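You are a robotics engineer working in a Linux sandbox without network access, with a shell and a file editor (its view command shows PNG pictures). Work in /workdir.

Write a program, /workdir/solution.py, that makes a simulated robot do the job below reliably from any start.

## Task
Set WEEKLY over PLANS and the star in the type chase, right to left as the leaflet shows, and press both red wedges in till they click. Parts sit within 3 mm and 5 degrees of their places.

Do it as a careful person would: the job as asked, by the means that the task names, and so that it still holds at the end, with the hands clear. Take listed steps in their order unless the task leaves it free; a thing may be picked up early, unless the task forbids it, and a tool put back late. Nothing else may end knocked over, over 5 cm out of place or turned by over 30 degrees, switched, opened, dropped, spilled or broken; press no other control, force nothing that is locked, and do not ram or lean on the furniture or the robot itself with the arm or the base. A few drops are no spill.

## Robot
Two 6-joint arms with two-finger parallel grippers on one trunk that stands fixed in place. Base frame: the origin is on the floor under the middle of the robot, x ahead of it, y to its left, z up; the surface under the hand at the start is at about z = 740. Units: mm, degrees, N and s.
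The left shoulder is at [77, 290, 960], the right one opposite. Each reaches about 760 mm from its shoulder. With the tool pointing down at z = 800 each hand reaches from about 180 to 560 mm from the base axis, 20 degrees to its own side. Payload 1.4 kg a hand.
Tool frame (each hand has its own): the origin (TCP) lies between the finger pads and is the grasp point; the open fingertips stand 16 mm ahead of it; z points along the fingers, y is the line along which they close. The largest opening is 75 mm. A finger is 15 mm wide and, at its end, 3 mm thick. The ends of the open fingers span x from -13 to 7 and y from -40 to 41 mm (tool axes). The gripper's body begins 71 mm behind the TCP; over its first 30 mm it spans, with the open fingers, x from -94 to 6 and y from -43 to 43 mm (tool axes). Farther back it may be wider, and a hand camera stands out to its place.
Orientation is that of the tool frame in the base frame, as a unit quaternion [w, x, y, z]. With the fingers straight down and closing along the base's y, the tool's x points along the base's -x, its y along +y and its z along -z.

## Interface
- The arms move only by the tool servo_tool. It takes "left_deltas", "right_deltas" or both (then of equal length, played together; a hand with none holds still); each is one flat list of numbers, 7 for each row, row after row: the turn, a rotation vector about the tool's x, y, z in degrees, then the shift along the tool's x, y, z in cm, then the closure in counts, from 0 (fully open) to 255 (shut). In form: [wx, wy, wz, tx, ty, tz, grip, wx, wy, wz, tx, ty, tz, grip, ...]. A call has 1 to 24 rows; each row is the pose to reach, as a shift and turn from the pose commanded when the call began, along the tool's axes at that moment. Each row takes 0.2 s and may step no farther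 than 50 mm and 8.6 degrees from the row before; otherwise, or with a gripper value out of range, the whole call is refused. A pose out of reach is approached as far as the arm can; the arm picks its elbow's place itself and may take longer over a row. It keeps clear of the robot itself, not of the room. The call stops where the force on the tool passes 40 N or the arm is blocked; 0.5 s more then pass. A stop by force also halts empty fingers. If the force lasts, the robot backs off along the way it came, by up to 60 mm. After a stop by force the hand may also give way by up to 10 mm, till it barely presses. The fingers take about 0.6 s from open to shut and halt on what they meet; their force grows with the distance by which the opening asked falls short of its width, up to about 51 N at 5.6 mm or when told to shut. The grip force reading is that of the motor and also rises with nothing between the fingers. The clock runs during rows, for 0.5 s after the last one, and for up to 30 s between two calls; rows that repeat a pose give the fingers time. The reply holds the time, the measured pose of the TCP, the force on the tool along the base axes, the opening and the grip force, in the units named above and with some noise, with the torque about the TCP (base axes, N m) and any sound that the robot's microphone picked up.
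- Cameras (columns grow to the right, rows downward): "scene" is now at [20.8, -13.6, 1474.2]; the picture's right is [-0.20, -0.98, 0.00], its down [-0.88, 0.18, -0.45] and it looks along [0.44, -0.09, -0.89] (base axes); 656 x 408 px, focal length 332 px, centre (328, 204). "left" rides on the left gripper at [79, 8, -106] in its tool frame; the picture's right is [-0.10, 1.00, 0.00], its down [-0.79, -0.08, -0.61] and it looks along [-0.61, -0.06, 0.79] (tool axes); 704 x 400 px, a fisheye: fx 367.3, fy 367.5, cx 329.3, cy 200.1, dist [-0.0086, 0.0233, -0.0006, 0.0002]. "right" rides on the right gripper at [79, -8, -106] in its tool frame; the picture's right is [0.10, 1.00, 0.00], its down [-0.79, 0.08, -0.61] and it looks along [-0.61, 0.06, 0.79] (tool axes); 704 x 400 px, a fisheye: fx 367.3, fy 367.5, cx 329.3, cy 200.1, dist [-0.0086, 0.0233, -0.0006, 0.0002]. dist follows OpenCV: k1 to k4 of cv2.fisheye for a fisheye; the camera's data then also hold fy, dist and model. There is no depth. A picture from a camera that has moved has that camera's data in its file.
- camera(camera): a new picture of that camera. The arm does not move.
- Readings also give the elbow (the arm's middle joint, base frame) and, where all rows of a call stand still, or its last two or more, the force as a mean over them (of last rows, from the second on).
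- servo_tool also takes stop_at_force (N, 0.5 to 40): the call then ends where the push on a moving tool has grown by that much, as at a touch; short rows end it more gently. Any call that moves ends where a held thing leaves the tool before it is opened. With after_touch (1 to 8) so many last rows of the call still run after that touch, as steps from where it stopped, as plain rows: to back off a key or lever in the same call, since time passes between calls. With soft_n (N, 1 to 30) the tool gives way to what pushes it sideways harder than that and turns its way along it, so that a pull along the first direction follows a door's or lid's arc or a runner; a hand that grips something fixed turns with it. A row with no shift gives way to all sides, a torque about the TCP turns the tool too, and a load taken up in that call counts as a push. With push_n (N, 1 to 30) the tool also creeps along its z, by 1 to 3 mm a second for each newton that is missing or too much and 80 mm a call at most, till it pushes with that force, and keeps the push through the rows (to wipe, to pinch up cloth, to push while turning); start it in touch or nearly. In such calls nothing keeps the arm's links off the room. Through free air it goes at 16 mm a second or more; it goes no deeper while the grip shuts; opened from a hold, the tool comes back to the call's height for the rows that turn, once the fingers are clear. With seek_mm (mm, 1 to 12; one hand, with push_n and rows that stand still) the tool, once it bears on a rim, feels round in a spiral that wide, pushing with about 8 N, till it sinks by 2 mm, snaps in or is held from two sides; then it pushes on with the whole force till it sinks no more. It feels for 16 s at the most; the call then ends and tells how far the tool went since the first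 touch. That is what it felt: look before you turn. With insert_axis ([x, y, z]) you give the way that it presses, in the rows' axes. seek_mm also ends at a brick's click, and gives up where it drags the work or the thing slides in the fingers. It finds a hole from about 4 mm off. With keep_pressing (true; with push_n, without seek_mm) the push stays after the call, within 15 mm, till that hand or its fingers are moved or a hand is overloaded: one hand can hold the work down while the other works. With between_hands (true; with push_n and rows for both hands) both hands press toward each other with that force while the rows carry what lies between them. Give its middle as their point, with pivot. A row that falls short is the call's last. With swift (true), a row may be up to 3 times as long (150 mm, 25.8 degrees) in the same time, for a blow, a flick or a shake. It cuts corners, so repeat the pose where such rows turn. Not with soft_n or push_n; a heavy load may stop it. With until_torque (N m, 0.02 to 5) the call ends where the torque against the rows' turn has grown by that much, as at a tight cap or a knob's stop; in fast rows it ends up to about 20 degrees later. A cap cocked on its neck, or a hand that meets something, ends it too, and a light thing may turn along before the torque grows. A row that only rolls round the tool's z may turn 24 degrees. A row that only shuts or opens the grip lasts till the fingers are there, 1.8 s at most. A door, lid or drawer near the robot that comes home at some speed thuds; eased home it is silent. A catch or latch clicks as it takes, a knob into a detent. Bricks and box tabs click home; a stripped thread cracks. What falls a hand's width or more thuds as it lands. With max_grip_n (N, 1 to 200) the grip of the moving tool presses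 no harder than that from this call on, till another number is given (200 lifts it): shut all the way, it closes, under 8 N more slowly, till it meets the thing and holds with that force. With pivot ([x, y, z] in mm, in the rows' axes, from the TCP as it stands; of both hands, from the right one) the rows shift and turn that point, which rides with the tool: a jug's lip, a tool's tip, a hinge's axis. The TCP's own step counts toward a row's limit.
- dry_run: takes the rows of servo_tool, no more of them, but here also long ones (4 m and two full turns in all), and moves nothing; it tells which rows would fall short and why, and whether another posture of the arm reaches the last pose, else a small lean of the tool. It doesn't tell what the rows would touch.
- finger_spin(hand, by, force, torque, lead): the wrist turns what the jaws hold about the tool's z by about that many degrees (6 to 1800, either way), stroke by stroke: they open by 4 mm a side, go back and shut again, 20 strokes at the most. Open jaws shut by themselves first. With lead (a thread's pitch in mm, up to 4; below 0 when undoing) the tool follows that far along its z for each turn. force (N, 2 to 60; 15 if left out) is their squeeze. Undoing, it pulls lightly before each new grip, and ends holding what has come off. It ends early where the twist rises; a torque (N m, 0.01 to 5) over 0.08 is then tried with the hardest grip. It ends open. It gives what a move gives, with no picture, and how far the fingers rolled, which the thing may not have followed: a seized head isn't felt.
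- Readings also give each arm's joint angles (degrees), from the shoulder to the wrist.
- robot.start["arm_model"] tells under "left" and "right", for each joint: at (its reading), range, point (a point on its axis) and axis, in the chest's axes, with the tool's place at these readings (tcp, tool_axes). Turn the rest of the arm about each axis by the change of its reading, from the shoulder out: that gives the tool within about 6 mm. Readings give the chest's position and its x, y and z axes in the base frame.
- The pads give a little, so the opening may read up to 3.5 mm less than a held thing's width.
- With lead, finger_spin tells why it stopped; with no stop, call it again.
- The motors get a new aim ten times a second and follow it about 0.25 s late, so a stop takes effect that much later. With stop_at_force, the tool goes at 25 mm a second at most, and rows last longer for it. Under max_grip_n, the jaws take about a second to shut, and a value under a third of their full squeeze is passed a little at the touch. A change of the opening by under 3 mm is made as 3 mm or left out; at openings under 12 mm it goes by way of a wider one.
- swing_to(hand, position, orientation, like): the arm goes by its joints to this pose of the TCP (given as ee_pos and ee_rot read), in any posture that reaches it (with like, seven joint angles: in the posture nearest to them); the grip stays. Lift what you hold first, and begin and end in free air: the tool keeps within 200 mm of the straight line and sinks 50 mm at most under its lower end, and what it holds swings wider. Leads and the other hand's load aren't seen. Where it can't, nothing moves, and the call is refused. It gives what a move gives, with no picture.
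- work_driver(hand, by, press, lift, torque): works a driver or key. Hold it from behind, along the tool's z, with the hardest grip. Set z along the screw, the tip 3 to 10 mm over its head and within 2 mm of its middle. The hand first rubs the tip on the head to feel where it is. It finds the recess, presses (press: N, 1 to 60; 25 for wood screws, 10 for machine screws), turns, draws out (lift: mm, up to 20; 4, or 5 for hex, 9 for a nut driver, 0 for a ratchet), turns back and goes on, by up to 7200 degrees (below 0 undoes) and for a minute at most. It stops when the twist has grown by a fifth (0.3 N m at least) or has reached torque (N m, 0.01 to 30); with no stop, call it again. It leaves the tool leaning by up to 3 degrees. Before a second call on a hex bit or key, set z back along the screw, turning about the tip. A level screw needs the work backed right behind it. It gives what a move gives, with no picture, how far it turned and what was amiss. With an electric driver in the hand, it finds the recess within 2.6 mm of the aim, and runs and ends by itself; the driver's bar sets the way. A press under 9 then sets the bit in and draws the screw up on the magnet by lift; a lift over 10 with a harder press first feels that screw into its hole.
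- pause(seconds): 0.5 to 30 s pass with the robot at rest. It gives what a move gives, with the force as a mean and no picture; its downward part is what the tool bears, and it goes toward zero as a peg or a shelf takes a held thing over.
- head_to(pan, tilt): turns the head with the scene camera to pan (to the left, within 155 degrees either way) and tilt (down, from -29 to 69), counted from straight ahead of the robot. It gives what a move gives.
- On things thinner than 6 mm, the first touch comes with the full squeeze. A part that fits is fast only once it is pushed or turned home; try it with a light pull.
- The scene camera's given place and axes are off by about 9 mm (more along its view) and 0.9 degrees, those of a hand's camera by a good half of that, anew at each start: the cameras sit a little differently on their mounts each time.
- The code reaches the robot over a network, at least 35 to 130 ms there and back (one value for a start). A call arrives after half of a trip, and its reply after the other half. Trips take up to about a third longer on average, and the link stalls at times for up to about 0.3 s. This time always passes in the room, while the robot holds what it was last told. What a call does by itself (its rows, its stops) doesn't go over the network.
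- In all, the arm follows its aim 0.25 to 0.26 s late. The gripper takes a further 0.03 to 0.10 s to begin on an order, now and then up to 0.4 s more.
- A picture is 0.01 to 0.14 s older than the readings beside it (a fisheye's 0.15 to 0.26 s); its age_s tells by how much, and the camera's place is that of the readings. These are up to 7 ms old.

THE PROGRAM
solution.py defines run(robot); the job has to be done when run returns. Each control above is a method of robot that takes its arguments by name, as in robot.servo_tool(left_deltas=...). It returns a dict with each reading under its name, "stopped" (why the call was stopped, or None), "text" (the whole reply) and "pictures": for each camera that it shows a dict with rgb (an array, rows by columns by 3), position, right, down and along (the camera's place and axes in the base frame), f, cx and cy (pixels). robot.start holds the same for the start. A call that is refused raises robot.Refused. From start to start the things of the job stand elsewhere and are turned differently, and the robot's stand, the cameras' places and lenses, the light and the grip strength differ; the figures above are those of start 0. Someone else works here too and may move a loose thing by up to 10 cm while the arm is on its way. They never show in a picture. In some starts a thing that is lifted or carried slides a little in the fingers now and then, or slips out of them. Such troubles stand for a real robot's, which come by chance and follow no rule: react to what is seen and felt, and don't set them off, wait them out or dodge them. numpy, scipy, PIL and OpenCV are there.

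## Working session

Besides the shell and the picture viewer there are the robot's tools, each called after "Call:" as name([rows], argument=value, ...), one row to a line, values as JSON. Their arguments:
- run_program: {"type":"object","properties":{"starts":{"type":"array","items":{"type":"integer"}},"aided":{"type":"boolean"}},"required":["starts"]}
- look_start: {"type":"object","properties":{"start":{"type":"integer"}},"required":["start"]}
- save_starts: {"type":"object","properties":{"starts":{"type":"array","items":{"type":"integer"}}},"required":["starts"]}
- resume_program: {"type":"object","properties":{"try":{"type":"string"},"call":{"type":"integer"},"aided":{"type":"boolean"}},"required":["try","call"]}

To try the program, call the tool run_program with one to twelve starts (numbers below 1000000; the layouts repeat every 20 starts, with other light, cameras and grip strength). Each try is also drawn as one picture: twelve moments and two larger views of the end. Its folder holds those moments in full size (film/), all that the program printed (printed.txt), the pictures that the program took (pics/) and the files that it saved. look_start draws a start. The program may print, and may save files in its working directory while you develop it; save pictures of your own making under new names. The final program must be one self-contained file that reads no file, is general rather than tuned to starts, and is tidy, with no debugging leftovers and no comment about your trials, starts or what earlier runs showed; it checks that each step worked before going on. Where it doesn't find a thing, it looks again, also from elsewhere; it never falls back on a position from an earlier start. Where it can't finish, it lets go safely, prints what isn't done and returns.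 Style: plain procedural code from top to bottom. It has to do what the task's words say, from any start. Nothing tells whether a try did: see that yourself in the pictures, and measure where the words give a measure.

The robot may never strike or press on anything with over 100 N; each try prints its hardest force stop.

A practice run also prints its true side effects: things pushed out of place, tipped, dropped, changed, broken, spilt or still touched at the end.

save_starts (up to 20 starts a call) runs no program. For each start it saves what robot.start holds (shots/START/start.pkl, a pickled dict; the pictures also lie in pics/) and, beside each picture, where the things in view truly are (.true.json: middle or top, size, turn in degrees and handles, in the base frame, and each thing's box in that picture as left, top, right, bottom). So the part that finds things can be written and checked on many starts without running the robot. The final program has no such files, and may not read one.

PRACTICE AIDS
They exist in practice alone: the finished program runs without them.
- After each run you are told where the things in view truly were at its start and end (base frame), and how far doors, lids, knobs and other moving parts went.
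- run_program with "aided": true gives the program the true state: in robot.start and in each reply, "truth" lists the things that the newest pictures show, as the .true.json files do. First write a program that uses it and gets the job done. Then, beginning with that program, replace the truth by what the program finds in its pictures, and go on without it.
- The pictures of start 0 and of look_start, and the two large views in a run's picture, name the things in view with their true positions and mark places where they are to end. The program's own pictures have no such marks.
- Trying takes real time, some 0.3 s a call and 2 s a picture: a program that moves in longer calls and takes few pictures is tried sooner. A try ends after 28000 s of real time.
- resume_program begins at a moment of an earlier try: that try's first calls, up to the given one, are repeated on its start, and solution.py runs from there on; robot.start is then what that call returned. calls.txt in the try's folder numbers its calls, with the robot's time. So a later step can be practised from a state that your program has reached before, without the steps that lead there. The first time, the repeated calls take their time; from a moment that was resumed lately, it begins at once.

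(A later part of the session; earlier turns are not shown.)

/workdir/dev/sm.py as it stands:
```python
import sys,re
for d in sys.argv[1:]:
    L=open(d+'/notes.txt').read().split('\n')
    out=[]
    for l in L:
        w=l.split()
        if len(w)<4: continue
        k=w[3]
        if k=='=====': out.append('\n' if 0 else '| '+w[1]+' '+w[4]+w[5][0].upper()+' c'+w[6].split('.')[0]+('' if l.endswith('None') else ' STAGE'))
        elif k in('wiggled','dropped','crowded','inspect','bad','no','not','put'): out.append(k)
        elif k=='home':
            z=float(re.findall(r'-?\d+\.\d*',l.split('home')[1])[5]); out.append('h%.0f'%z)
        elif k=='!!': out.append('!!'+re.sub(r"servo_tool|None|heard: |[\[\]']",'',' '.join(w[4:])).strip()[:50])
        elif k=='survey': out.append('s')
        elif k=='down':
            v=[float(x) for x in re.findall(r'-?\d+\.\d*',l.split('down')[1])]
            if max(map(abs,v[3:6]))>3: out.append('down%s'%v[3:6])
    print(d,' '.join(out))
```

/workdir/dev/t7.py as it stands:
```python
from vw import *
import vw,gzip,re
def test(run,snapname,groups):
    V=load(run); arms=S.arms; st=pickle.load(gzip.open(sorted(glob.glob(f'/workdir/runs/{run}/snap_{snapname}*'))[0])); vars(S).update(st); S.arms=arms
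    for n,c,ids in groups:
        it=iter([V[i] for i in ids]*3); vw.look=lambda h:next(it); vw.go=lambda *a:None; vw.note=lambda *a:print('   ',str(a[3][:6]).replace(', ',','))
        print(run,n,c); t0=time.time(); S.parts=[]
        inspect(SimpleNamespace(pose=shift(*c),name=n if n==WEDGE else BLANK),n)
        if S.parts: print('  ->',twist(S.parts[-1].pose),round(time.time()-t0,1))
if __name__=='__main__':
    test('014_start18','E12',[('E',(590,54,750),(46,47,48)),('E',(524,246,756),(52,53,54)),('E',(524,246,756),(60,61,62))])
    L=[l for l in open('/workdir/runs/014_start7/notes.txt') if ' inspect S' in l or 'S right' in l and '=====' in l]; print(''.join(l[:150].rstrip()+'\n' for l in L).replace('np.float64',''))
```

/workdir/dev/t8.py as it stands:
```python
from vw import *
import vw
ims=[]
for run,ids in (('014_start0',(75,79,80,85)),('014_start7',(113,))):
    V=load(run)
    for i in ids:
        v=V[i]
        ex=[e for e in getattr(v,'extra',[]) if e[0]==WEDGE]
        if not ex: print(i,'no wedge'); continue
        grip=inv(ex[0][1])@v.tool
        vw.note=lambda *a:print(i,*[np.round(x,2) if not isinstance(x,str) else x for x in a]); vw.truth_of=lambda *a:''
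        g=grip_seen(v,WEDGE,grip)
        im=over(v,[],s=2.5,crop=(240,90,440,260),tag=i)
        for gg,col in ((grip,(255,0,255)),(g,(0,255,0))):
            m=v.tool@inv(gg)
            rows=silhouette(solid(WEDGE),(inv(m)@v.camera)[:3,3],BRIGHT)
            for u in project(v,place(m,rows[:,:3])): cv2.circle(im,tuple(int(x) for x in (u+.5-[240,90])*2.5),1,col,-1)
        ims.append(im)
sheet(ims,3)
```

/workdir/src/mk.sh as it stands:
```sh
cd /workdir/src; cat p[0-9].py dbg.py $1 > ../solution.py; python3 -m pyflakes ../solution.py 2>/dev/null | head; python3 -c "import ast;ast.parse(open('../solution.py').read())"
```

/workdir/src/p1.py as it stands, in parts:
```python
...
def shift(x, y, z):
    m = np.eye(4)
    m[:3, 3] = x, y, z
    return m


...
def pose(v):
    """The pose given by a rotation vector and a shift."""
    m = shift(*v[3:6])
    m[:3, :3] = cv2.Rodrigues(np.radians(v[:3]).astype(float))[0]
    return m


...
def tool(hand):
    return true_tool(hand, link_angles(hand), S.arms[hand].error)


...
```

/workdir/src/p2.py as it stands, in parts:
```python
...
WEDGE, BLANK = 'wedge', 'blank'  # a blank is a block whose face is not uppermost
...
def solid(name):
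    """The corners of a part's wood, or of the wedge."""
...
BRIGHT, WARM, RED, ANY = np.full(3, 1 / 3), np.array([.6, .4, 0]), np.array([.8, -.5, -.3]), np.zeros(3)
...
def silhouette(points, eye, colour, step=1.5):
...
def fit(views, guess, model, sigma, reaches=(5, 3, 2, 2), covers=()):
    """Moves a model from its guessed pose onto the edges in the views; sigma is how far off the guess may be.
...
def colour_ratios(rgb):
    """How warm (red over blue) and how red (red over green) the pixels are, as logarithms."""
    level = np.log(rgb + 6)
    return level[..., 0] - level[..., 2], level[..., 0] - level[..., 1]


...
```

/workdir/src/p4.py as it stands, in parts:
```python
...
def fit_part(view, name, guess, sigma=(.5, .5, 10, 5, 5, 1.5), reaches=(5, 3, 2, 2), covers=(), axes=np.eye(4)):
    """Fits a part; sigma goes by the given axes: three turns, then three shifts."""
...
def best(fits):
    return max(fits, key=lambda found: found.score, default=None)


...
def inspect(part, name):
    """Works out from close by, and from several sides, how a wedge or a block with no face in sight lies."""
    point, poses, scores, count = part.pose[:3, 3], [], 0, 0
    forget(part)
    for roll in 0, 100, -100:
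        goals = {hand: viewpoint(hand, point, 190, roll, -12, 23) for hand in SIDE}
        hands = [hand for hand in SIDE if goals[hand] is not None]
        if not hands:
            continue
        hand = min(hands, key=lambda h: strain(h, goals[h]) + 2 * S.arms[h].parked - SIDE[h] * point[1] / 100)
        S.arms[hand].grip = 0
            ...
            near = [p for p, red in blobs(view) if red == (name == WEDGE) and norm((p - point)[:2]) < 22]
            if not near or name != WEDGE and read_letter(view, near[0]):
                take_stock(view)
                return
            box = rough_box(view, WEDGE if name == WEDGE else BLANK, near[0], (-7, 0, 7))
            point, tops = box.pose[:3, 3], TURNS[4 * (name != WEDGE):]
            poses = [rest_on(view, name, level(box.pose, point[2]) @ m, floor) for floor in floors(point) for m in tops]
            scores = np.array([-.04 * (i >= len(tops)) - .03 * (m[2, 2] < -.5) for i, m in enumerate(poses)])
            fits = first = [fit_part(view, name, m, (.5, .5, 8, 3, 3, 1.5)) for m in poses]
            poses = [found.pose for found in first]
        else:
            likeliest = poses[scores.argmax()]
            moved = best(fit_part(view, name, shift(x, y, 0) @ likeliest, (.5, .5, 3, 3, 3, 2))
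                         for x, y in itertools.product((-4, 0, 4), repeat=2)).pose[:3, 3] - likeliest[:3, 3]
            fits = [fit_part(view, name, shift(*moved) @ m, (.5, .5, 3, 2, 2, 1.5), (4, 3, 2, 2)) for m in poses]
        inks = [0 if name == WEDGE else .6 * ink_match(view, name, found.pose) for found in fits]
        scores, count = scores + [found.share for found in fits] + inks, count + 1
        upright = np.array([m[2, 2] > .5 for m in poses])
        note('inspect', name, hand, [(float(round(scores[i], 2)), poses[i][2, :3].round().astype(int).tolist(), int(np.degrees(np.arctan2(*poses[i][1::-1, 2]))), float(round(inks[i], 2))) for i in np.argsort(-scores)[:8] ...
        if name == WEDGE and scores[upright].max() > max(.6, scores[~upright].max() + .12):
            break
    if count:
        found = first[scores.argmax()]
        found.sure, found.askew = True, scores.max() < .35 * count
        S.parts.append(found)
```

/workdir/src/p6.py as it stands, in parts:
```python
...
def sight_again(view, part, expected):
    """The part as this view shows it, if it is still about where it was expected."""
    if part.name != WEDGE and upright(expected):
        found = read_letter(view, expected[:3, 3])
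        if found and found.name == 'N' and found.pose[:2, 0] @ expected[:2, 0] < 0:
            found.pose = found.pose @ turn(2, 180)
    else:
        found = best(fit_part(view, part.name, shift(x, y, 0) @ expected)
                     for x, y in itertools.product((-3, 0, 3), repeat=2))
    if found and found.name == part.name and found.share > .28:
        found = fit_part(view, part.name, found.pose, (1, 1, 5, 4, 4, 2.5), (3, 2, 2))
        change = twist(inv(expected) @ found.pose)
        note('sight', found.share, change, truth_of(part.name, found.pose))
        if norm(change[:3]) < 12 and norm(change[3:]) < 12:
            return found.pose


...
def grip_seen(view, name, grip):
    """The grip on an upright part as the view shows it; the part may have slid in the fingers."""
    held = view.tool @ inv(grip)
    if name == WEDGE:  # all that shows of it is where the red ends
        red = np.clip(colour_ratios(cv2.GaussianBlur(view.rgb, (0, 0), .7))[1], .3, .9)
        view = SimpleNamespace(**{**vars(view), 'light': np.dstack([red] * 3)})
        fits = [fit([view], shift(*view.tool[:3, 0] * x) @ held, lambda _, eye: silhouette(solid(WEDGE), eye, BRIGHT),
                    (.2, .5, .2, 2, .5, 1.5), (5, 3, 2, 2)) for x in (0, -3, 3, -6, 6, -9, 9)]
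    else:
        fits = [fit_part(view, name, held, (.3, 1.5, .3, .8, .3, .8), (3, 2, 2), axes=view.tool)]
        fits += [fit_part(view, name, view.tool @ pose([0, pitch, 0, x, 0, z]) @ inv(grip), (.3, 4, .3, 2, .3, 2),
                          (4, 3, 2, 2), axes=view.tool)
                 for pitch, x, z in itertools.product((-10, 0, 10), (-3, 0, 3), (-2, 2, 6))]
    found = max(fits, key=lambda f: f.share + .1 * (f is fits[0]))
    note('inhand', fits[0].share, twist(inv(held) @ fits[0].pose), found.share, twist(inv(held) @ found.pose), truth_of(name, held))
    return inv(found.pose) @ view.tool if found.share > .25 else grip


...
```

View /workdir/v/a.png

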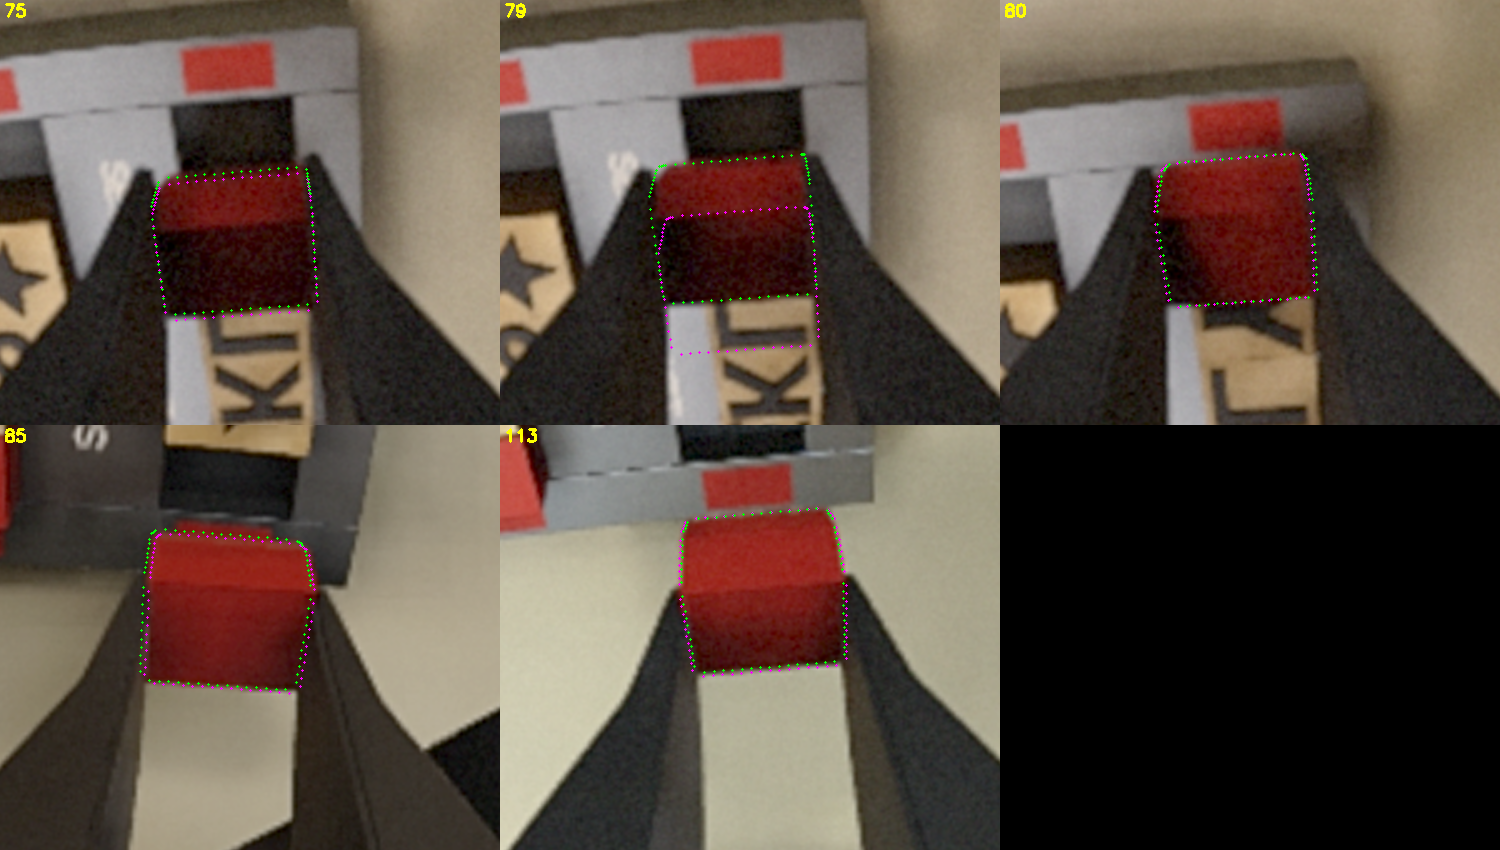

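```bash
cd /workdir; export OMP_NUM_THREADS=1; python3 - <<'E'
s=open('src/p6.py').read()
old=s[s.index("    if name == WEDGE:  # all that shows"):s.index("    else:\n        fits = [fit_part(view, name, held, (.3, 1.5")]
new='''    if name == WEDGE:  # all that shows of it is where the red ends
        red = np.clip(colour_ratios(cv2.GaussianBlur(view.rgb, (0, 0), .7))[1], .3, .9)
        red = SimpleNamespace(**{**vars(view), 'light': np.dstack([red] * 3)})
        fits = [fit([red], shift(*view.tool[:3, 0] * x) @ held, lambda _, eye: silhouette(solid(WEDGE), eye, BRIGHT),
                    (.2, .5, .2, 2, .5, .2), (5, 3, 2, 2)) for x in (0, -3, 3, -6, 6, -9, 9)]
        for found in fits:
            found.pose = fit([view], found.pose, lambda _, eye: silhouette(solid(WEDGE), eye, ANY),
                             (.2, .5, .2, 1, .5, .7), (2, 2)).pose
'''
s=s.replace(old,new); open('src/p6.py','w').write(s)
E
cd dev; python3 t8.py; grep -n "wedge" -A12 ../runs/014_start7/notes.txt | grep -E "sight|inhand|grip|=====" | cut -c1-200
```

```text
75 inhand 0.28 [-0.01 -0.01  0.03 -0.08  0.    0.12] 0.28 [-0.01 -0.01  0.03 -0.08  0.    0.12] 
79 inhand 0.0 [ 0.01  0.05 -0.03 -0.04 -0.07  0.1 ] 0.24 [-0.    0.04 -0.   -9.73 -0.02  1.69] 
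80 inhand 0.39 [-0.   -0.02  0.01  0.07  0.24 -0.02] 0.39 [-0.   -0.02  0.01  0.07  0.24 -0.02] 
85 inhand 0.33 [ 0.03 -0.02  0.04  0.1   0.09  0.17] 0.33 [ 0.03 -0.02  0.04  0.1   0.09  0.17] 
113 inhand 0.45 [-0.    0.01  0.02  0.07 -0.02  0.09] 0.45 [-0.    0.01  0.02  0.07 -0.02  0.09] 
20- 244.3 #100 p36 ===== W left 0.67 [  0.2  -0.2  86.8 438.3 275.9 757.1] lean 0.27 None
21- 253.4 #103 p37 sight 0.68 [-0.4  1.1  0.4  0.6 -0.8  0.2] T[[-0.1  0.5 -0.9  0.6] tilt 0]
23- 258.6 #106 p37 grip 23.10 [ 0.1 -0.1 -0.2 -0.5 -0.6  0.2]
24- 267.0 #110 p38 inhand 0.46 [-0.   0.4  0.   0.9  0.4  0.2] 0.47 [-0.   0.5  0.   1.   0.4  0.4] T[[ 0.3 -3.5  0.4 -0.2] tilt 0]
31- 282.2 #118 p39 ===== E right 8.79 [  -0.    -0.2  -28.9  499.1 -466.9  757.7] lean 0.22 [   0.     0.    90.   388.  -268.   757.5]
228:1110.4 #528 p107 ===== wedge right 3.41 [   0.1    0.1 -138.9  383.4  129.   756.5] lean 18.07 None
229-1126.0 #534 p108 sight 0.59 [-0.3  0.1 -0.5  2.  -2.9  0.8] T[[179.4  -3.3   5.3  -1.2] tilt 0]
231-1134.2 #539 p108 grip 23.10 [-0.6 -0.1  0.1  1.2  1.3  0.6]
232-1138.9 #542 p109 inhand 0.38 [ 0.  -0.5  0.1  1.   0.1  0.6] 0.56 [0.  0.6 0.  2.2 0.2 1.7] T[[-179.1   -3.1   -0.2   -1. ] tilt 1]
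240:1165.3 #555 p111 ===== wedge left 2.75 [ -0.1   0.4 104.  390.  217.4 756.7] lean 12.29 None
241-1169.7 #557 p112 sight 0.66 [ 0.5  0.1 -0.4 -0.8 -0.2 -0.1] T[[-179.7    0.9   -1.9   -0.5] tilt 0]
243-1174.9 #560 p112 grip 23.10 [ 0.3  0.1  0.1 -0.4 -0.1  0.4]
244-1181.9 #564 p113 inhand 0.36 [-0.  -0.8  0.   1.3  0.3 -0.2] 0.59 [-0.   1.2  0.   3.7 -0.   2.1] T[[-179.7   -1.4   -1.6   -0.4] tilt 0]
249-1196.9 #571 p114 inhand 0.58 [-0.  -0.6 -0.   0.2 -0.   0.1] 0.60 [-0.  -1.9 -0.  -0.1 -0.  -0.2] T[[-179.8   -5.7   -1.9   -2.5] tilt 1]
```

```bash
cd /workdir; export OMP_NUM_THREADS=1; python3 - <<'E'
s=open('src/p6.py').read()
old=s[s.index("        for found in fits:\n            found.pose = fit([view]"):s.index("    else:\n        fits = [fit_part(view, name, held, (.3, 1.5")]
s=s.replace(old,''); open('src/p6.py','w').write(s)
s=open('src/p4.py').read()
old=s[s.index("            likeliest = poses[scores.argmax()]"):s.index("        inks = [0 if")]
print(old)
E
cd dev; python3 t8.py; cat >> t7.py <<'E'
    test('014_start7','S-14',[('S',(562,-196,749),(85,86,87)),('S',(511,-174,750),(91,92,93))])
E
ls ../runs/014_start7 | head -30; python3 t7.py
```

```text
            likeliest = poses[scores.argmax()]
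            moved = best(fit_part(view, name, shift(x, y, 0) @ likeliest, (.5, .5, 3, 3, 3, 2))
                         for x, y in itertools.product((-4, 0, 4), repeat=2)).pose[:3, 3] - likeliest[:3, 3]
            fits = [fit_part(view, name, shift(*moved) @ m, (.5, .5, 3, 2, 2, 1.5), (4, 3, 2, 2)) for m in poses]

75 inhand 0.28 [-0.    0.    0.01 -1.07 -0.   -0.  ] 0.28 [-0.    0.    0.01 -1.07 -0.   -0.  ] 
79 inhand 0.0 [-0. -0. -0.  0.  0. -0.] 0.24 [  0.    -0.     0.   -10.49  -0.01   1.41] 
80 inhand 0.39 [-0.    0.05  0.02 -0.1   0.43 -0.01] 0.39 [-0.    0.05  0.02 -0.1   0.43 -0.01] 
85 inhand 0.33 [ 0.01 -0.09  0.03  0.65  0.41  0.03] 0.33 [ 0.01 -0.09  0.03  0.65  0.41  0.03] 
113 inhand 0.45 [-0.   -0.    0.01 -0.1  -0.29 -0.02] 0.45 [-0.   -0.    0.01 -0.1  -0.29 -0.02] 
calls.txt
film
film.png
notes.txt
pics
printed.txt
snap_A-12_351.pkl.gz
snap_E11_118.pkl.gz
snap_E12_156.pkl.gz
snap_K13_196.pkl.gz
snap_L-11_312.pkl.gz
snap_L14_229.pkl.gz
snap_N-13_384.pkl.gz
snap_P-10_288.pkl.gz
snap_S-14_407.pkl.gz
snap_W10_100.pkl.gz
snap_Y15_248.pkl.gz
snap_star-15_484.pkl.gz
snap_wedge-16_550.pkl.gz
snap_wedge16_526.pkl.gz
solution.py
views.pkl
014_start18 E (590, 54, 750)
    [(0.6,[1,0,0],-32,-0.0),(0.6,[-1,0,0],-32,-0.0),(0.48,[1,0,0],-32,-0.0),(0.48,[-1,0,0],-32,-0.0),(0.44,[0,1,0],57,-0.0),(0.44,[0,-1,0],57,-0.0)]
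    [(1.69,[1,0,0],-32,0.38999998569488525),(1.69,[-1,0,0],-32,0.38999998569488525),(1.57,[-1,0,0],-32,0.38999998569488525),(1.57,[1,0,0],-32,0.38999998569488525),(1.05,[0,-1,0],-32,0.38999998569488525),(1.05,[0,1,0],-32,0.38999998569488525)]
    [(2.22,[1,0,0],-32,-0.0),(2.22,[-1,0,0],-32,-0.0),(2.09,[1,0,0],-32,-0.0),(2.09,[-1,0,0],-32,-0.0),(1.37,[0,-1,0],-32,-0.0),(1.37,[0,1,0],-32,-0.0)]
  -> [108.39 -31.4  109.64 590.12  53.35 751.03] 1.3
014_start18 E (524, 246, 756)
    [(0.74,[-1,0,0],89,0.3199999928474426),(0.74,[1,0,0],89,0.3199999928474426),(0.66,[0,-1,0],89,0.3199999928474426),(0.66,[0,1,0],89,0.3199999928474426),(0.66,[0,-1,0],90,0.3199999928474426),(0.66,[0,1,0],90,0.3199999928474426)]
    [(1.25,[1,0,0],89,-0.0),(1.25,[-1,0,0],89,-0.0),(0.88,[0,-1,0],90,-0.0),(0.88,[0,1,0],90,-0.0),(0.86,[0,-1,0],89,-0.0),(0.86,[0,1,0],89,-0.0)]
    [(2.03,[-1,0,0],89,0.38999998569488525),(1.95,[1,0,0],89,0.3499999940395355),(1.41,[0,1,0],89,0.3499999940395355),(1.41,[0,1,0],90,0.36000001430511475),(1.4,[0,-1,0],90,0.3499999940395355),(1.34,[0,-1,0],89,0.28999999165534973)]
  -> [-69.32  69.42  69.15 531.58 247.08 755.55] 1.3
014_start18 E (524, 246, 756)
    [(1.24,[-1,0,0],89,0.38999998569488525),(1.24,[1,0,0],89,0.38999998569488525),(1.17,[1,0,0],90,0.38999998569488525),(1.17,[-1,0,0],90,0.38999998569488525),(1.01,[1,0,0],-90,0.1599999964237213),(0.97,[-1,0,0],-90,0.10999999940395355)]
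    [(1.86,[-1,0,0],89,-0.0),(1.86,[1,0,0],89,-0.0),(1.82,[1,0,0],90,-0.0),(1.82,[-1,0,0],90,-0.0),(1.24,[-1,0,0],-90,-0.05999999865889549),(1.21,[0,1,0],89,-0.0)]
    [(2.74,[-1,0,0],89,0.38999998569488525),(2.7,[-1,0,0],90,0.38999998569488525),(2.65,[1,0,0],90,0.38999998569488525),(2.64,[1,0,0],89,0.38999998569488525),(1.76,[0,-1,0],89,0.38999998569488525),(1.71,[0,1,0],89,0.38999998569488525)]
  -> [-69.19  69.18  69.05 525.3  247.23 754.6 ] 1.4
 870.6 #413 p85 inspect S right [((0.48), [0, 0, -1]), ((0.47), [-1, 0, 0]), ((0.46), [-1, 0, 0]), ((0.42), [-
 876.8 #416 p86 inspect S right [((0.84), [-1, 0, 0]), ((0.74), [1, 0, 0]), ((0.72), [1, 0, 0]), ((0.71), [0,
 886.3 #419 p87 inspect S right [((1.31), [1, 0, 0]), ((1.21), [1, 0, 0]), ((1.09), [0, 0, -1]), ((0.98), [1,
 886.3 #419 p87 ===== S right 30.33 [ -71.9  -67.7  -72.2  561.8 -193.2  749.7] lean 0.22 [  69.3  -69.3   69.3  508.  -176.   749. ]
 923.6 #438 p91 inspect S right [((0.47), [1, 0, 0]), ((0.47), [1, 0, 0]), ((0.45), [-1, 0, 0]), ((0.43), [0,
 930.5 #441 p92 inspect S right [((1.01), [1, 0, 0]), ((1.0), [-1, 0, 0]), ((0.83), [1, 0, 0]), ((0.77), [-1,
 942.8 #445 p93 inspect S right [((1.35), [1, 0, 0]), ((1.2), [1, 0, 0]), ((1.05), [0, 0, -1]), ((1.03), [-1,
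 942.8 #445 p93 ===== S right 15.02 [  69.5  -69.1   69.9  510.9 -173.9  749.8] lean 39.93 [  -5.2   -9.1  -59.8  436.  -152.   752.9]
 984.0 #464 p96 ===== S right 2.62 [  -0.1    0.2  -61.8  437.7 -152.4  752.7] lean 0.23 None

014_start7 S (562, -196, 749)
    [(0.49,[0,0,-1],-174,-0.0),(0.49,[0,0,-1],-174,-0.0),(0.37,[1,0,0],-4,-0.0),(0.37,[-1,0,0],-4,-0.0),(0.35,[1,0,0],86,-0.12999999523162842),(0.32,[1,0,0],85,-0.12999999523162842)]
    [(0.78,[1,0,0],86,-0.0),(0.77,[1,0,0],85,-0.0),(0.76,[0,0,-1],-174,-0.0),(0.76,[0,0,-1],-174,-0.0),(0.72,[-1,0,0],86,-0.0),(0.71,[-1,0,0],85,-0.0)]
    [(1.65,[1,0,0],86,0.38999998569488525),(1.53,[-1,0,0],86,0.3799999952316284),(1.23,[1,0,0],85,0.28999999165534973),(1.15,[-1,0,0],85,0.28999999165534973),(0.8,[0,0,-1],-174,-0.3499999940395355),(0.8,[0,0,-1],-174,-0.3499999940395355)]
  -> [ -71.94  -67.58  -72.3   561.37 -193.29  750.25] 1.4
014_start7 S (511, -174, 750)
    [(0.86,[1,0,0],-89,0.3799999952316284),(0.86,[-1,0,0],-89,0.3799999952316284),(0.68,[-1,0,0],-89,0.2800000011920929),(0.66,[1,0,0],-89,0.25999999046325684),(0.46,[-1,0,0],0,-0.0),(0.46,[1,0,0],0,-0.0)]
    [(1.79,[1,0,0],-89,0.38999998569488525),(1.75,[-1,0,0],-89,0.38999998569488525),(1.58,[1,0,0],-89,0.38999998569488525),(1.55,[-1,0,0],-89,0.38999998569488525),(0.51,[1,0,0],90,-0.28999999165534973),(0.49,[0,0,-1],-162,-0.2199999988079071)]
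    [(2.16,[1,0,0],-89,-0.0),(2.12,[-1,0,0],-89,-0.0),(1.91,[1,0,0],-89,-0.0),(1.89,[-1,0,0],-89,-0.0),(0.78,[0,0,-1],-162,-0.0),(0.78,[0,0,-1],-162,-0.0)]
  -> [  69.51  -69.13   69.84  510.6  -174.05  750.23] 1.3
```

```bash
cd /workdir; export OMP_NUM_THREADS=1; python3 - <<'E'
s=open('src/p4.py').read()
s=s.replace("point, poses, scores, count = part.pose[:3, 3], [], 0, 0","point, poses, scores, sightings = part.pose[:3, 3], [], 0, []")
s=s.replace("""            fits = first = [fit_part(view, name, m, (.5, .5, 8, 3, 3, 1.5)) for m in poses]
            poses = [found.pose for found in first]""","""            fits = [fit_part(view, name, m, (.5, .5, 8, 3, 3, 1.5)) for m in poses]
            poses = [found.pose for found in fits]""")
s=s.replace("for x, y in itertools.product((-4, 0, 4), repeat=2)).pose","for x, y in itertools.product((-7, -3, 0, 3, 7), repeat=2)).pose")
s=s.replace("""        scores, count = scores + [found.share for found in fits] + inks, count + 1
""","""        scores = scores + [found.share for found in fits] + inks
        sightings.append(fits)
""")
s=s.replace("""    if count:
        found = first[scores.argmax()]
        found.sure, found.askew = True, scores.max() < .35 * count""","""    if sightings:
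        found = best(fits[scores.argmax()] for fits in sightings)
        found.sure, found.askew = True, scores.max() < .35 * len(sightings)""")
s=s.replace("float(round(inks[i], 2))","round(float(inks[i]), 2)").replace("np.argsort(-scores)[:8]","np.argsort(-scores)[:4]")
open('src/p4.py','w').write(s)
s=open('src/p6.py').read()
s=s.replace("""                     for x, y in itertools.product((-3, 0, 3), repeat=2))
    if found and found.name == part.name""","""                     for x, y in itertools.product((0, -3, 3, -6, 6), repeat=2))
    if found and found.name == part.name""")
open('src/p6.py','w').write(s)
E
cd dev; python3 t7.py | grep -E -- "->|^014"; sh ../src/mk.sh
```

```text
014_start18 E (590, 54, 750)
  -> [109.19 -30.83 109.81 591.59  54.17 750.57] 1.5
014_start18 E (524, 246, 756)
  -> [-69.61  69.14  69.61 524.24 248.83 753.38] 1.6
014_start18 E (524, 246, 756)
  -> [-69.19  69.18  69.05 525.3  247.23 754.6 ] 1.6
014_start7 S (562, -196, 749)
  -> [ -72.13  -67.23  -72.27  559.24 -193.93  753.26] 1.5
014_start7 S (511, -174, 750)
  -> [  69.25  -68.84   69.82  509.74 -174.01  749.71] 1.5
```

Call:
run_program(starts=[10,18,24,25,26,28], aided=true)

```text
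start 10: the program ran to its end; ended at 1000 s after 458 calls; force stops 0; side effects: none; picture: runs/015_start10/film.png
truly, at the start (base frame, mm): type chase middle [380.0, -7.0, 750.0], turned 39.0 degrees; letter w type block middle [325.0, 207.0, 758.0], turned -130.0 degrees; letter e type block middle [447.0, -384.0, 758.0], turned 92.0 degrees; letter e type block middle [425.0, 170.0, 758.0], turned -74.0 degrees; letter k type block middle [311.0, -314.0, 758.0], turned 63.0 degrees; letter l type block middle [396.0, -379.0, 758.0], turned -20.0 degrees; letter y type block middle [204.0, 317.0, 758.0], turned 157.0 degrees; letter p type block middle [409.0, 216.0, 758.0], turned 57.0 degrees; letter l type block middle [292.0, -425.0, 758.0], turned 29.0 degrees; letter a type block middle [401.0, -432.0, 758.0], turned -35.0 degrees; letter n type block middle [418.0, 261.0, 758.0], turned -84.0 degrees; letter s type block middle [295.0, -222.0, 758.0], turned -9.0 degrees; star type block middle [338.0, 343.0, 758.0], turned -21.0 degrees; locking wedge middle [296.0, 359.0, 755.0], turned -52.0 degrees; locking wedge middle [221.0, 197.0, 756.0], turned 14.0 degrees; letter r type block middle [246.0, -400.0, 758.0], turned -96.0 degrees
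truly, at the end (base frame, mm): type chase middle [378.0, -5.0, 750.0], turned 40.0 degrees; letter w type block middle [408.0, 53.0, 762.0], turned 40.0 degrees; letter e type block middle [375.0, 25.0, 762.0], turned 40.0 degrees; letter e type block middle [390.0, 38.0, 762.0], turned 40.0 degrees; letter k type block middle [359.0, 12.0, 762.0], turned 40.0 degrees; letter l type block middle [430.0, 4.0, 762.0], turned 40.0 degrees; letter y type block middle [327.0, -14.0, 762.0], turned 40.0 degrees; letter p type block middle [445.0, 17.0, 762.0], turned 40.0 degrees; letter l type block middle [343.0, -1.0, 762.0], turned 40.0 degrees; letter a type block middle [414.0, -9.0, 762.0], turned 40.0 degrees; letter n type block middle [396.0, -24.0, 762.0], turned -140.0 degrees; letter s type block middle [380.0, -38.0, 762.0], turned 40.0 degrees; star type block middle [362.0, -52.0, 762.0], turned 40.0 degrees; locking wedge middle [345.0, -67.0, 761.0], turned 40.0 degrees; locking wedge middle [311.0, -27.0, 761.0], turned 39.0 degrees; letter r type block middle [246.0, -400.0, 758.0], turned -96.0 degrees

start 18: the program ran to its end; ended at 1833 s after 872 calls; force stops 0; side effects: none; picture: runs/015_start18/film.png
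truly, at the start (base frame, mm): type chase middle [487.0, -88.0, 750.0], turned 145.0 degrees; letter w type block middle [386.0, 285.0, 758.0], turned 11.0 degrees; letter e type block middle [451.0, -437.0, 758.0], turned 68.0 degrees; letter e type block middle [592.0, 54.0, 750.0], turned 148.0 degrees; letter k type block middle [473.0, -375.0, 758.0], turned 0.0 degrees; letter l type block middle [596.0, -481.0, 752.0], turned 122.0 degrees; letter y type block middle [303.0, 165.0, 758.0], turned 108.0 degrees; letter p type block middle [493.0, 110.0, 758.0], turned -111.0 degrees; letter l type block middle [504.0, -455.0, 758.0], turned -133.0 degrees; letter a type block middle [543.0, -301.0, 758.0], turned -52.0 degrees; letter n type block middle [411.0, 147.0, 758.0], turned -109.0 degrees; letter s type block middle [412.0, -332.0, 758.0], turned -96.0 degrees; star type block middle [339.0, 116.0, 758.0], turned 164.0 degrees; locking wedge middle [408.0, 204.0, 756.0], turned -159.0 degrees; locking wedge middle [379.0, 48.0, 750.0], turned -151.0 degrees; letter m type block middle [452.0, -283.0, 758.0], turned -96.0 degrees
truly, at the end (base frame, mm): type chase middle [483.0, -95.0, 750.0], turned 141.0 degrees; letter w type block middle [419.0, -78.0, 762.0], turned 142.0 degrees; letter e type block middle [438.0, -93.0, 762.0], turned 142.0 degrees; letter e type block middle [454.0, -105.0, 762.0], turned 142.0 degrees; letter k type block middle [470.0, -118.0, 762.0], turned 142.0 degrees; letter l type block middle [464.0, -46.0, 762.0], turned 141.0 degrees; letter y type block middle [502.0, -144.0, 762.0], turned 142.0 degrees; letter p type block middle [448.0, -34.0, 762.0], turned 141.0 degrees; letter l type block middle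 [486.0, -131.0, 762.0], turned 142.0 degrees; letter a type block middle [480.0, -60.0, 762.0], turned 141.0 degrees; letter n type block middle [498.0, -75.0, 762.0], turned 141.0 degrees; letter s type block middle [514.0, -88.0, 762.0], turned 141.0 degrees; star type block middle [532.0, -101.0, 762.0], turned 141.0 degrees; locking wedge middle [550.0, -116.0, 761.0], turned 141.0 degrees; locking wedge middle [518.0, -157.0, 761.0], turned 141.0 degrees; letter r type block middle [362.0, -419.0, 758.0], turned -91.0 degrees

start 24: the simulator could not run this start; take another

start 25: the simulator could not run this start; take another

start 26: the program ran to its end; ended at 988 s after 472 calls; force stops 0; side effects: none; picture: runs/015_start26/film.png
truly, at the start (base frame, mm): type chase middle [460.0, 31.0, 750.0], turned -171.0 degrees; letter w type block middle [345.0, 285.0, 758.0], turned 24.0 degrees; letter e type block middle [411.0, -320.0, 758.0], turned 8.0 degrees; letter e type block middle [472.0, 356.0, 758.0], turned -111.0 degrees; letter k type block middle [473.0, -379.0, 758.0], turned -125.0 degrees; letter l type block middle [404.0, -204.0, 758.0], turned 4.0 degrees; letter y type block middle [550.0, 208.0, 758.0], turned -40.0 degrees; letter p type block middle [524.0, 259.0, 758.0], turned 174.0 degrees; letter l type block middle [539.0, -217.0, 758.0], turned 24.0 degrees; letter a type block middle [408.0, -270.0, 758.0], turned 16.0 degrees; letter n type block middle [419.0, 342.0, 758.0], turned -170.0 degrees; letter s type block middle [499.0, -216.0, 758.0], turned -169.0 degrees; star type block middle [510.0, 217.0, 758.0], turned -98.0 degrees; locking wedge middle [396.0, 288.0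, 756.0], turned -122.0 degrees; locking wedge middle [419.0, 193.0, 756.0], turned -58.0 degrees; letter r type block middle [369.0, -369.0, 758.0], turned -82.0 degrees
truly, at the end (base frame, mm): type chase middle [460.0, 32.0, 750.0], turned -171.0 degrees; letter w type block middle [405.0, -3.0, 762.0], turned -171.0 degrees; letter e type block middle [448.0, 4.0, 762.0], turned -171.0 degrees; letter e type block middle [429.0, 0.0, 762.0], turned -171.0 degrees; letter k type block middle [469.0, 7.0, 762.0], turned -171.0 degrees; letter l type block middle [411.0, 51.0, 762.0], turned -171.0 degrees; letter y type block middle [509.0, 13.0, 762.0], turned -171.0 degrees; letter p type block middle [392.0, 47.0, 762.0], turned -171.0 degrees; letter l type block middle [489.0, 11.0, 762.0], turned -171.0 degrees; letter a type block middle [432.0, 54.0, 762.0], turned -171.0 degrees; letter n type block middle [455.0, 58.0, 762.0], turned -171.0 degrees; letter s type block middle [476.0, 61.0, 762.0], turned -171.0 degrees; star type block middle [498.0, 65.0, 762.0], turned -171.0 degrees; locking wedge middle [529.0, 17.0, 762.0], turned -171.0 degrees; locking wedge middle [521.0, 68.0, 761.0], turned 9.0 degrees; letter t type block middle [367.0, 353.0, 758.0], turned -100.0 degrees
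not sure that the wedge of WEEKLY sits in its place

start 28: the program ran to its end; ended at 1054 s after 479 calls; force stops 0; side effects: none; picture: runs/015_start28/film.png
truly, at the start (base frame, mm): type chase middle [472.0, -39.0, 750.0], turned 147.0 degrees; letter w type block middle [430.0, 204.0, 758.0], turned -156.0 degrees; letter e type block middle [490.0, -420.0, 758.0], turned -95.0 degrees; letter e type block middle [491.0, 164.0, 758.0], turned -67.0 degrees; letter k type block middle [547.0, -314.0, 758.0], turned 165.0 degrees; letter l type block middle [435.0, -190.0, 758.0], turned -98.0 degrees; letter y type block middle [345.0, 161.0, 758.0], turned -91.0 degrees; letter p type block middle [500.0, 315.0, 758.0], turned 36.0 degrees; letter l type block middle [389.0, -212.0, 758.0], turned -65.0 degrees; letter a type block middle [459.0, -362.0, 758.0], turned -128.0 degrees; letter n type block middle [505.0, 240.0, 758.0], turned -114.0 degrees; letter s type block middle [589.0, -304.0, 758.0], turned -13.0 degrees; star type block middle [578.0, 147.0, 758.0], turned -142.0 degrees; locking wedge middle [424.0, 292.0, 756.0], turned -2.0 degrees; locking wedge middle [417.0, 127.0, 756.0], turned -117.0 degrees; letter t type block middle [382.0, 310.0, 758.0], turned -93.0 degrees
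truly, at the end (base frame, mm): type chase middle [470.0, -40.0, 750.0], turned 146.0 degrees; letter w type block middle [405.0, -28.0, 762.0], turned 146.0 degrees; letter e type block middle [426.0, -42.0, 762.0], turned 146.0 degrees; letter e type block middle [442.0, -53.0, 762.0], turned 147.0 degrees; letter k type block middle [459.0, -64.0, 762.0], turned 147.0 degrees; letter l type block middle [476.0, -75.0, 762.0], turned 147.0 degrees; letter y type block middle [494.0, -87.0, 761.0], turned 147.0 degrees; letter p type block middle [431.0, 18.0, 762.0], turned 146.0 degrees; letter l type block middle [447.0, 7.0, 762.0], turned 146.0 degrees; letter a type block middle [464.0, -5.0, 762.0], turned 146.0 degrees; letter n type block middle [484.0, -18.0, 762.0], turned 146.0 degrees; letter s type block middle [502.0, -29.0, 762.0], turned 146.0 degrees; star type block middle [519.0, -41.0, 763.0], turned -31.0 degrees; locking wedge middle [539.0, -55.0, 761.0], turned -34.0 degrees; locking wedge middle [511.0, -98.0, 761.0], turned 147.0 degrees; letter r type block middle [393.0, -374.0, 758.0], turned -94.0 degrees
not sure that the Y of WEEKLY sits in its place
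not sure that the * of PLANS* sits in its place
```

```bash
cd /workdir; python3 dev/sm.py runs/015_start{10,18,26,28}; grep -n "===== \*" -A14 runs/015_start28/notes.txt | cut -c1-220 | head -80; tail -16 runs/015_start28/notes.txt | cut -c1-200
```

```text
runs/015_start10 s s s s s s s s s s s | #77 WL c0 h-2 wiggled h-2 | #105 EL c0 h1 | #123 ER c0 h3 | #147 KR c2 h0 | #164 LR c1 h0 | #181 YL c13 STAGE put | #200 YL c1 h-2 wiggled h-2 | #229 PL c0 h-0 wiggled h0 | #259 LR c2 h0 | #283 AR c2 h-1 | #301 NL c1 h-0 | #324 SR c2 h-1 | #344 *L c1 h-1 inspect inspect inspect | #374 wedgeL c6 h6 h-3 !!snap inspect inspect inspect | #414 wedgeL c14 STAGE put inspect | #432 wedgeL c1 h2 !!snap
runs/015_start18 s s s s s s s s s s s s s s s s | #96 WL c8 STAGE put | #113 WR c0 h0 wiggled h-1 | #143 ER c1 h1 inspect inspect inspect | #167 EL c32 STAGE put inspect inspect inspect | #198 EL c13 STAGE crowded | #202 EL c14 STAGE put | #223 ER c1 h1 wiggled h1 | #256 KR c7 h1 | #273 LR c1 h0 wiggled h1 | #305 YL c8 STAGE put | #323 YR c1 h-1 wiggled h-1 wiggled put | #372 YR c1 h-0 | #389 PL c1 h1 | #416 LR c3 h0 | #440 AR c3 h0 | #464 NR c2 h8 h-1 | #493 SR c2 h-1 wiggled h-2 wiggled h-1 wiggled put | #536 SR c2 h-1 wiggled h-2 wiggled h-1 wiggled put | #580 SR c2 h-0 wiggled h-1 wiggled h-1 wiggled put | #626 SR c2 h-1 wiggled h-1 | #652 *R c1 h-1 wiggled h-2 wiggled h-2 wiggled put | #692 *R c1 h-1 wiggled h-2 wiggled h-2 wiggled put | #735 *R c1 h-1 inspect | #758 wedgeL c9 STAGE put inspect | #773 wedgeR c2 h-0 !!snap inspect inspect | #803 wedgeR c3 h2 wiggled h10 wiggled h2 wiggled put inspect | #848 wedgeR c3 h1 !!snap
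runs/015_start26 s s s s s s s | #67 WL c7 STAGE put | #81 WL c0 h-1 | #100 EL c1 h1 | #121 ER c8 STAGE put | #139 ER c1 h2 | #159 KR c1 h1 | #179 LR c9 STAGE put | #195 LR c2 h1 | #214 YL c11 STAGE put | #233 YL c2 h0 | #252 PL c1 h2 | #276 LR c8 STAGE put | #292 LL c1 h3 | #317 AR c10 STAGE put | #333 AL c3 h2 | #359 NL c2 h1 | #375 SR c3 h-1 wiggled h-0 | #404 *L c1 h-0 inspect | #432 wedgeL c4 h-1 !!snap !!pop inspect | #451 wedgeL c3 h0 !!snap
runs/015_start28 s s s s s s s | #63 WL c1 h-0 | #79 ER c0 h0 | #101 EL c8 STAGE put | #121 ER c0 h1 | #144 KR c1 h1 | #173 LR c0 h1 | #191 YR c3 h-0 wiggled h-0 | #223 PL c8 STAGE put | #243 PL c0 h2 | #265 LR c1 h2 wiggled h2 | #296 AR c1 h1 | #317 NL c2 h0 | #337 SR c10 STAGE put | #356 SR c2 h-1 | #378 *L c3 h-0 inspect | #408 wedgeR c3 down[-3.3, -0.7, -2.6] h-1 wiggled !!snap inspect inspect | #450 wedgeL c4 h-2 !!snap
177: 736.8 #378 p68 ===== * left 3.08 [   0.4   -0.2 -140.6  581.9  148.3  756.6] lean 24.26 None
178- 753.1 #384 p69 sight 0.68 [-0.1  0.   0.1  2.3  0.1  2.4] T[[-1.5  1.6 -1.6 -0.9] tilt 0]
179- 763.1 #390 p69 settle [-0.6 -0.2  0.2  1.   1.9  0.2] [0.  0.  0.  0.5 0.  0. ] [ 0.1  0.1 -0.3  0.2 -0.1 -0.2] [-0.1 -0.2 -0.2  1.   0.4  0.2]
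180- 763.1 #390 p69 down [ 0.6  0.3 -0.1 -1.7 -1.6  0.1]
181- 764.7 #391 p69 grip 23.00 [ 0.6  0.3 -0.1 -1.5 -1.7 -0.1]
182- 770.9 #394 p70 inhand 0.58 [-0.1 -0.1 -0.1  0.5  0.3  0. ] 0.58 [-0.1 -0.1 -0.1  0.5  0.3  0. ] T[[-0.7  3.   0.9 -1.6] tilt 1]
183- 770.9 #394 p70 chase 0.66 94.73 [-0.   0.  -0.1  0.7  2.2 -0.9] [0.4 0.2 0.2]
184- 776.5 #397 p70 over [ 0.1  0.2 -0.1 -0.2 -0.4 -1.3]
185- 778.5 #398 p70 dip [ 9.1 -1.1 -0.1 -0.2  2.2  8.8] [3.2, -2.4, 8.1]
186- 782.1 #399 p70 home [ 0.3 -0.8  0.2 -1.7 -1.1 -0.1] 8.89 [0.0, 0.4, 5.8]
187- 784.5 #400 p70 slide [ 0.3 -0.9  0.   5.6 -1.7  0.7] [8.6, -6.5, 3.4]
188- 790.0 #404 p71 chase 0.66 126.11 [ 0.   0.2  0.2  0.5 -0.2  0.2] [0.4 0.1 0.1]
189- 790.0 #404 p71 RESULT * 0.83 [ 0.1 -0.3 -0.2 -0.5 -0.3  0.6] 0.85 [-0.1 -0.6 -0.1  0.3 -0.4  1.2] T[[-0.  -0.3 -0.3  0.5] tilt 0]
190- 793.7 #406 p72 chase 0.54 139.54 [ 0.2 -0.3 -0.   0.  -1.2 -0.9] [0.4 0.1 0.3]
191- 793.7 #406 p72 RESULT W 0.68 [ 0.7 -0.  -0.1  0.2  0.4  0.2] 0.69 [ 1.1 -0.4 -0.3  0.5  0.3  0.7] T[[-0.   0.4 -0.7  0.5] tilt 0]
1036.0 #471 p80 press 17 [ 0.2  0.6  0.1  6.3 -1.2  5.5] [4.2, -2.3, 17.9]
1045.1 #477 p82 chase 0.57 98.43 [ 0.2 -0.3  0.  -0.3 -1.  -1.2] [0.3 0.1 0.2]
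1045.1 #477 p82 RESULT W 0.65 [0.6 0.5 0.1 0.2 0.4 0.4] 0.67 [ 1.   0.4 -0.   0.6  0.3  1. ] T[[-0.  -0.   0.3  0.5] tilt 0]
1045.1 #477 p82 RESULT E 0.66 [ 1.5 -0.2 -0.1  0.5  0.1  0.3] 0.73 [ 2.2 -0.9 -0.5  1.9 -0.2  1.8] T[[-0.  -0.8  0.2  0.5] tilt 0]
1045.1 #477 p82 RESULT E 0.62 [ 0.5 -0.5 -0.   1.1  0.3  0.3] 0.68 [ 1.1  3.7  0.8  1.1 -0.   1.9] T[[ 1.  -0.4  0.4  0.5] tilt 0]
1045.1 #477 p82 RESULT K 0.65 [0.4 0.3 0.2 0.5 0.3 0.1] 0.66 [ 1.3  3.1 -0.3  2.4 -0.2  2.5] T[[ 1.   0.3 -0.   0.5] tilt 0]
1045.1 #477 p82 RESULT L 0.56 [-0.   0.3 -0.3  0.2  0.2  0.2] 0.62 [ 0.4  3.6  0.3  1.5 -0.2  2. ] T[[ 1.   0.2 -0.4  0.5] tilt 0]
1045.1 #477 p82 RESULT Y 0.27 [ 0.2  0.  -0.2  0.4  0.2  0. ] 0.25 [ 2.  -1.6 -1.7 -0.4 -0.5  2.3] T[[ 1.  -1.6 -0.5 -0.5] tilt 90]
1045.1 #477 p82 RESULT P 0.60 [-0.  -0.1  0.5 -0.3 -0.3  0.1] 0.64 [-6.1  0.4 -1.   0.  -1.2  1.3] T[[-0.  -0.4 -0.2  0.5] tilt 0]
1045.1 #477 p82 RESULT L 0.64 [ 0.1  0.3 -0.2 -0.3 -0.4  0.3] 0.75 [ 0.3  3.1 -0.2 -0.2 -0.3  1.4] T[[-0.  -0.9 -0.1  0.5] tilt 0]
1045.1 #477 p82 RESULT A 0.60 [-0.   0.4 -0.1 -0.9 -0.2  0.3] 0.63 [ 1.2  2.6 -0.1 -0.3  0.1  1.5] T[[-0.  -1.1  0.4  0.5] tilt 0]
1045.1 #477 p82 RESULT N 0.70 [-0.3  0.1 -0.1 -0.7 -0.4  0.3] 0.72 [-1.3  0.2  0.1  0.2 -0.5  1.2] T[[-0.  -1.1 -0.   0.5] tilt 0]
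1045.1 #477 p82 RESULT S 0.61 [ 0.1  0.1 -0.1 -0.5 -0.5  0.1] 0.64 [-1.9  0.7 -0.1 -0.4 -0.9  0.4] T[[-0.  -0.7 -1.   0.5] tilt 0]
1045.1 #477 p82 RESULT * 0.22 [ 0.2  0.  -0.1 -2.6 -0.6  0.2] 0.31 [-1.8  0.7 -1.5 -4.2 -0.3 10.5] T[[-177.     1.    -0.5    1.5] tilt 90]
1045.1 #477 p82 RESULT wedge 0.65 [-0.4  0.   0.1 -1.  -0.1  0.2] 0.72 [-1.1  0.2  0.8  1.  -0.6  1.7] T[[ 1.  -1.1 -0.9  0.5] tilt 0]
1045.1 #477 p82 RESULT wedge 0.77 [ 0.2  0.   0.1 -1.2 -0.4  0.1] 0.84 [-0.5 -0.4  0.9  1.3 -0.4  1.7] T[[180.   -0.2  -0.1   0.5] tilt 0]
```

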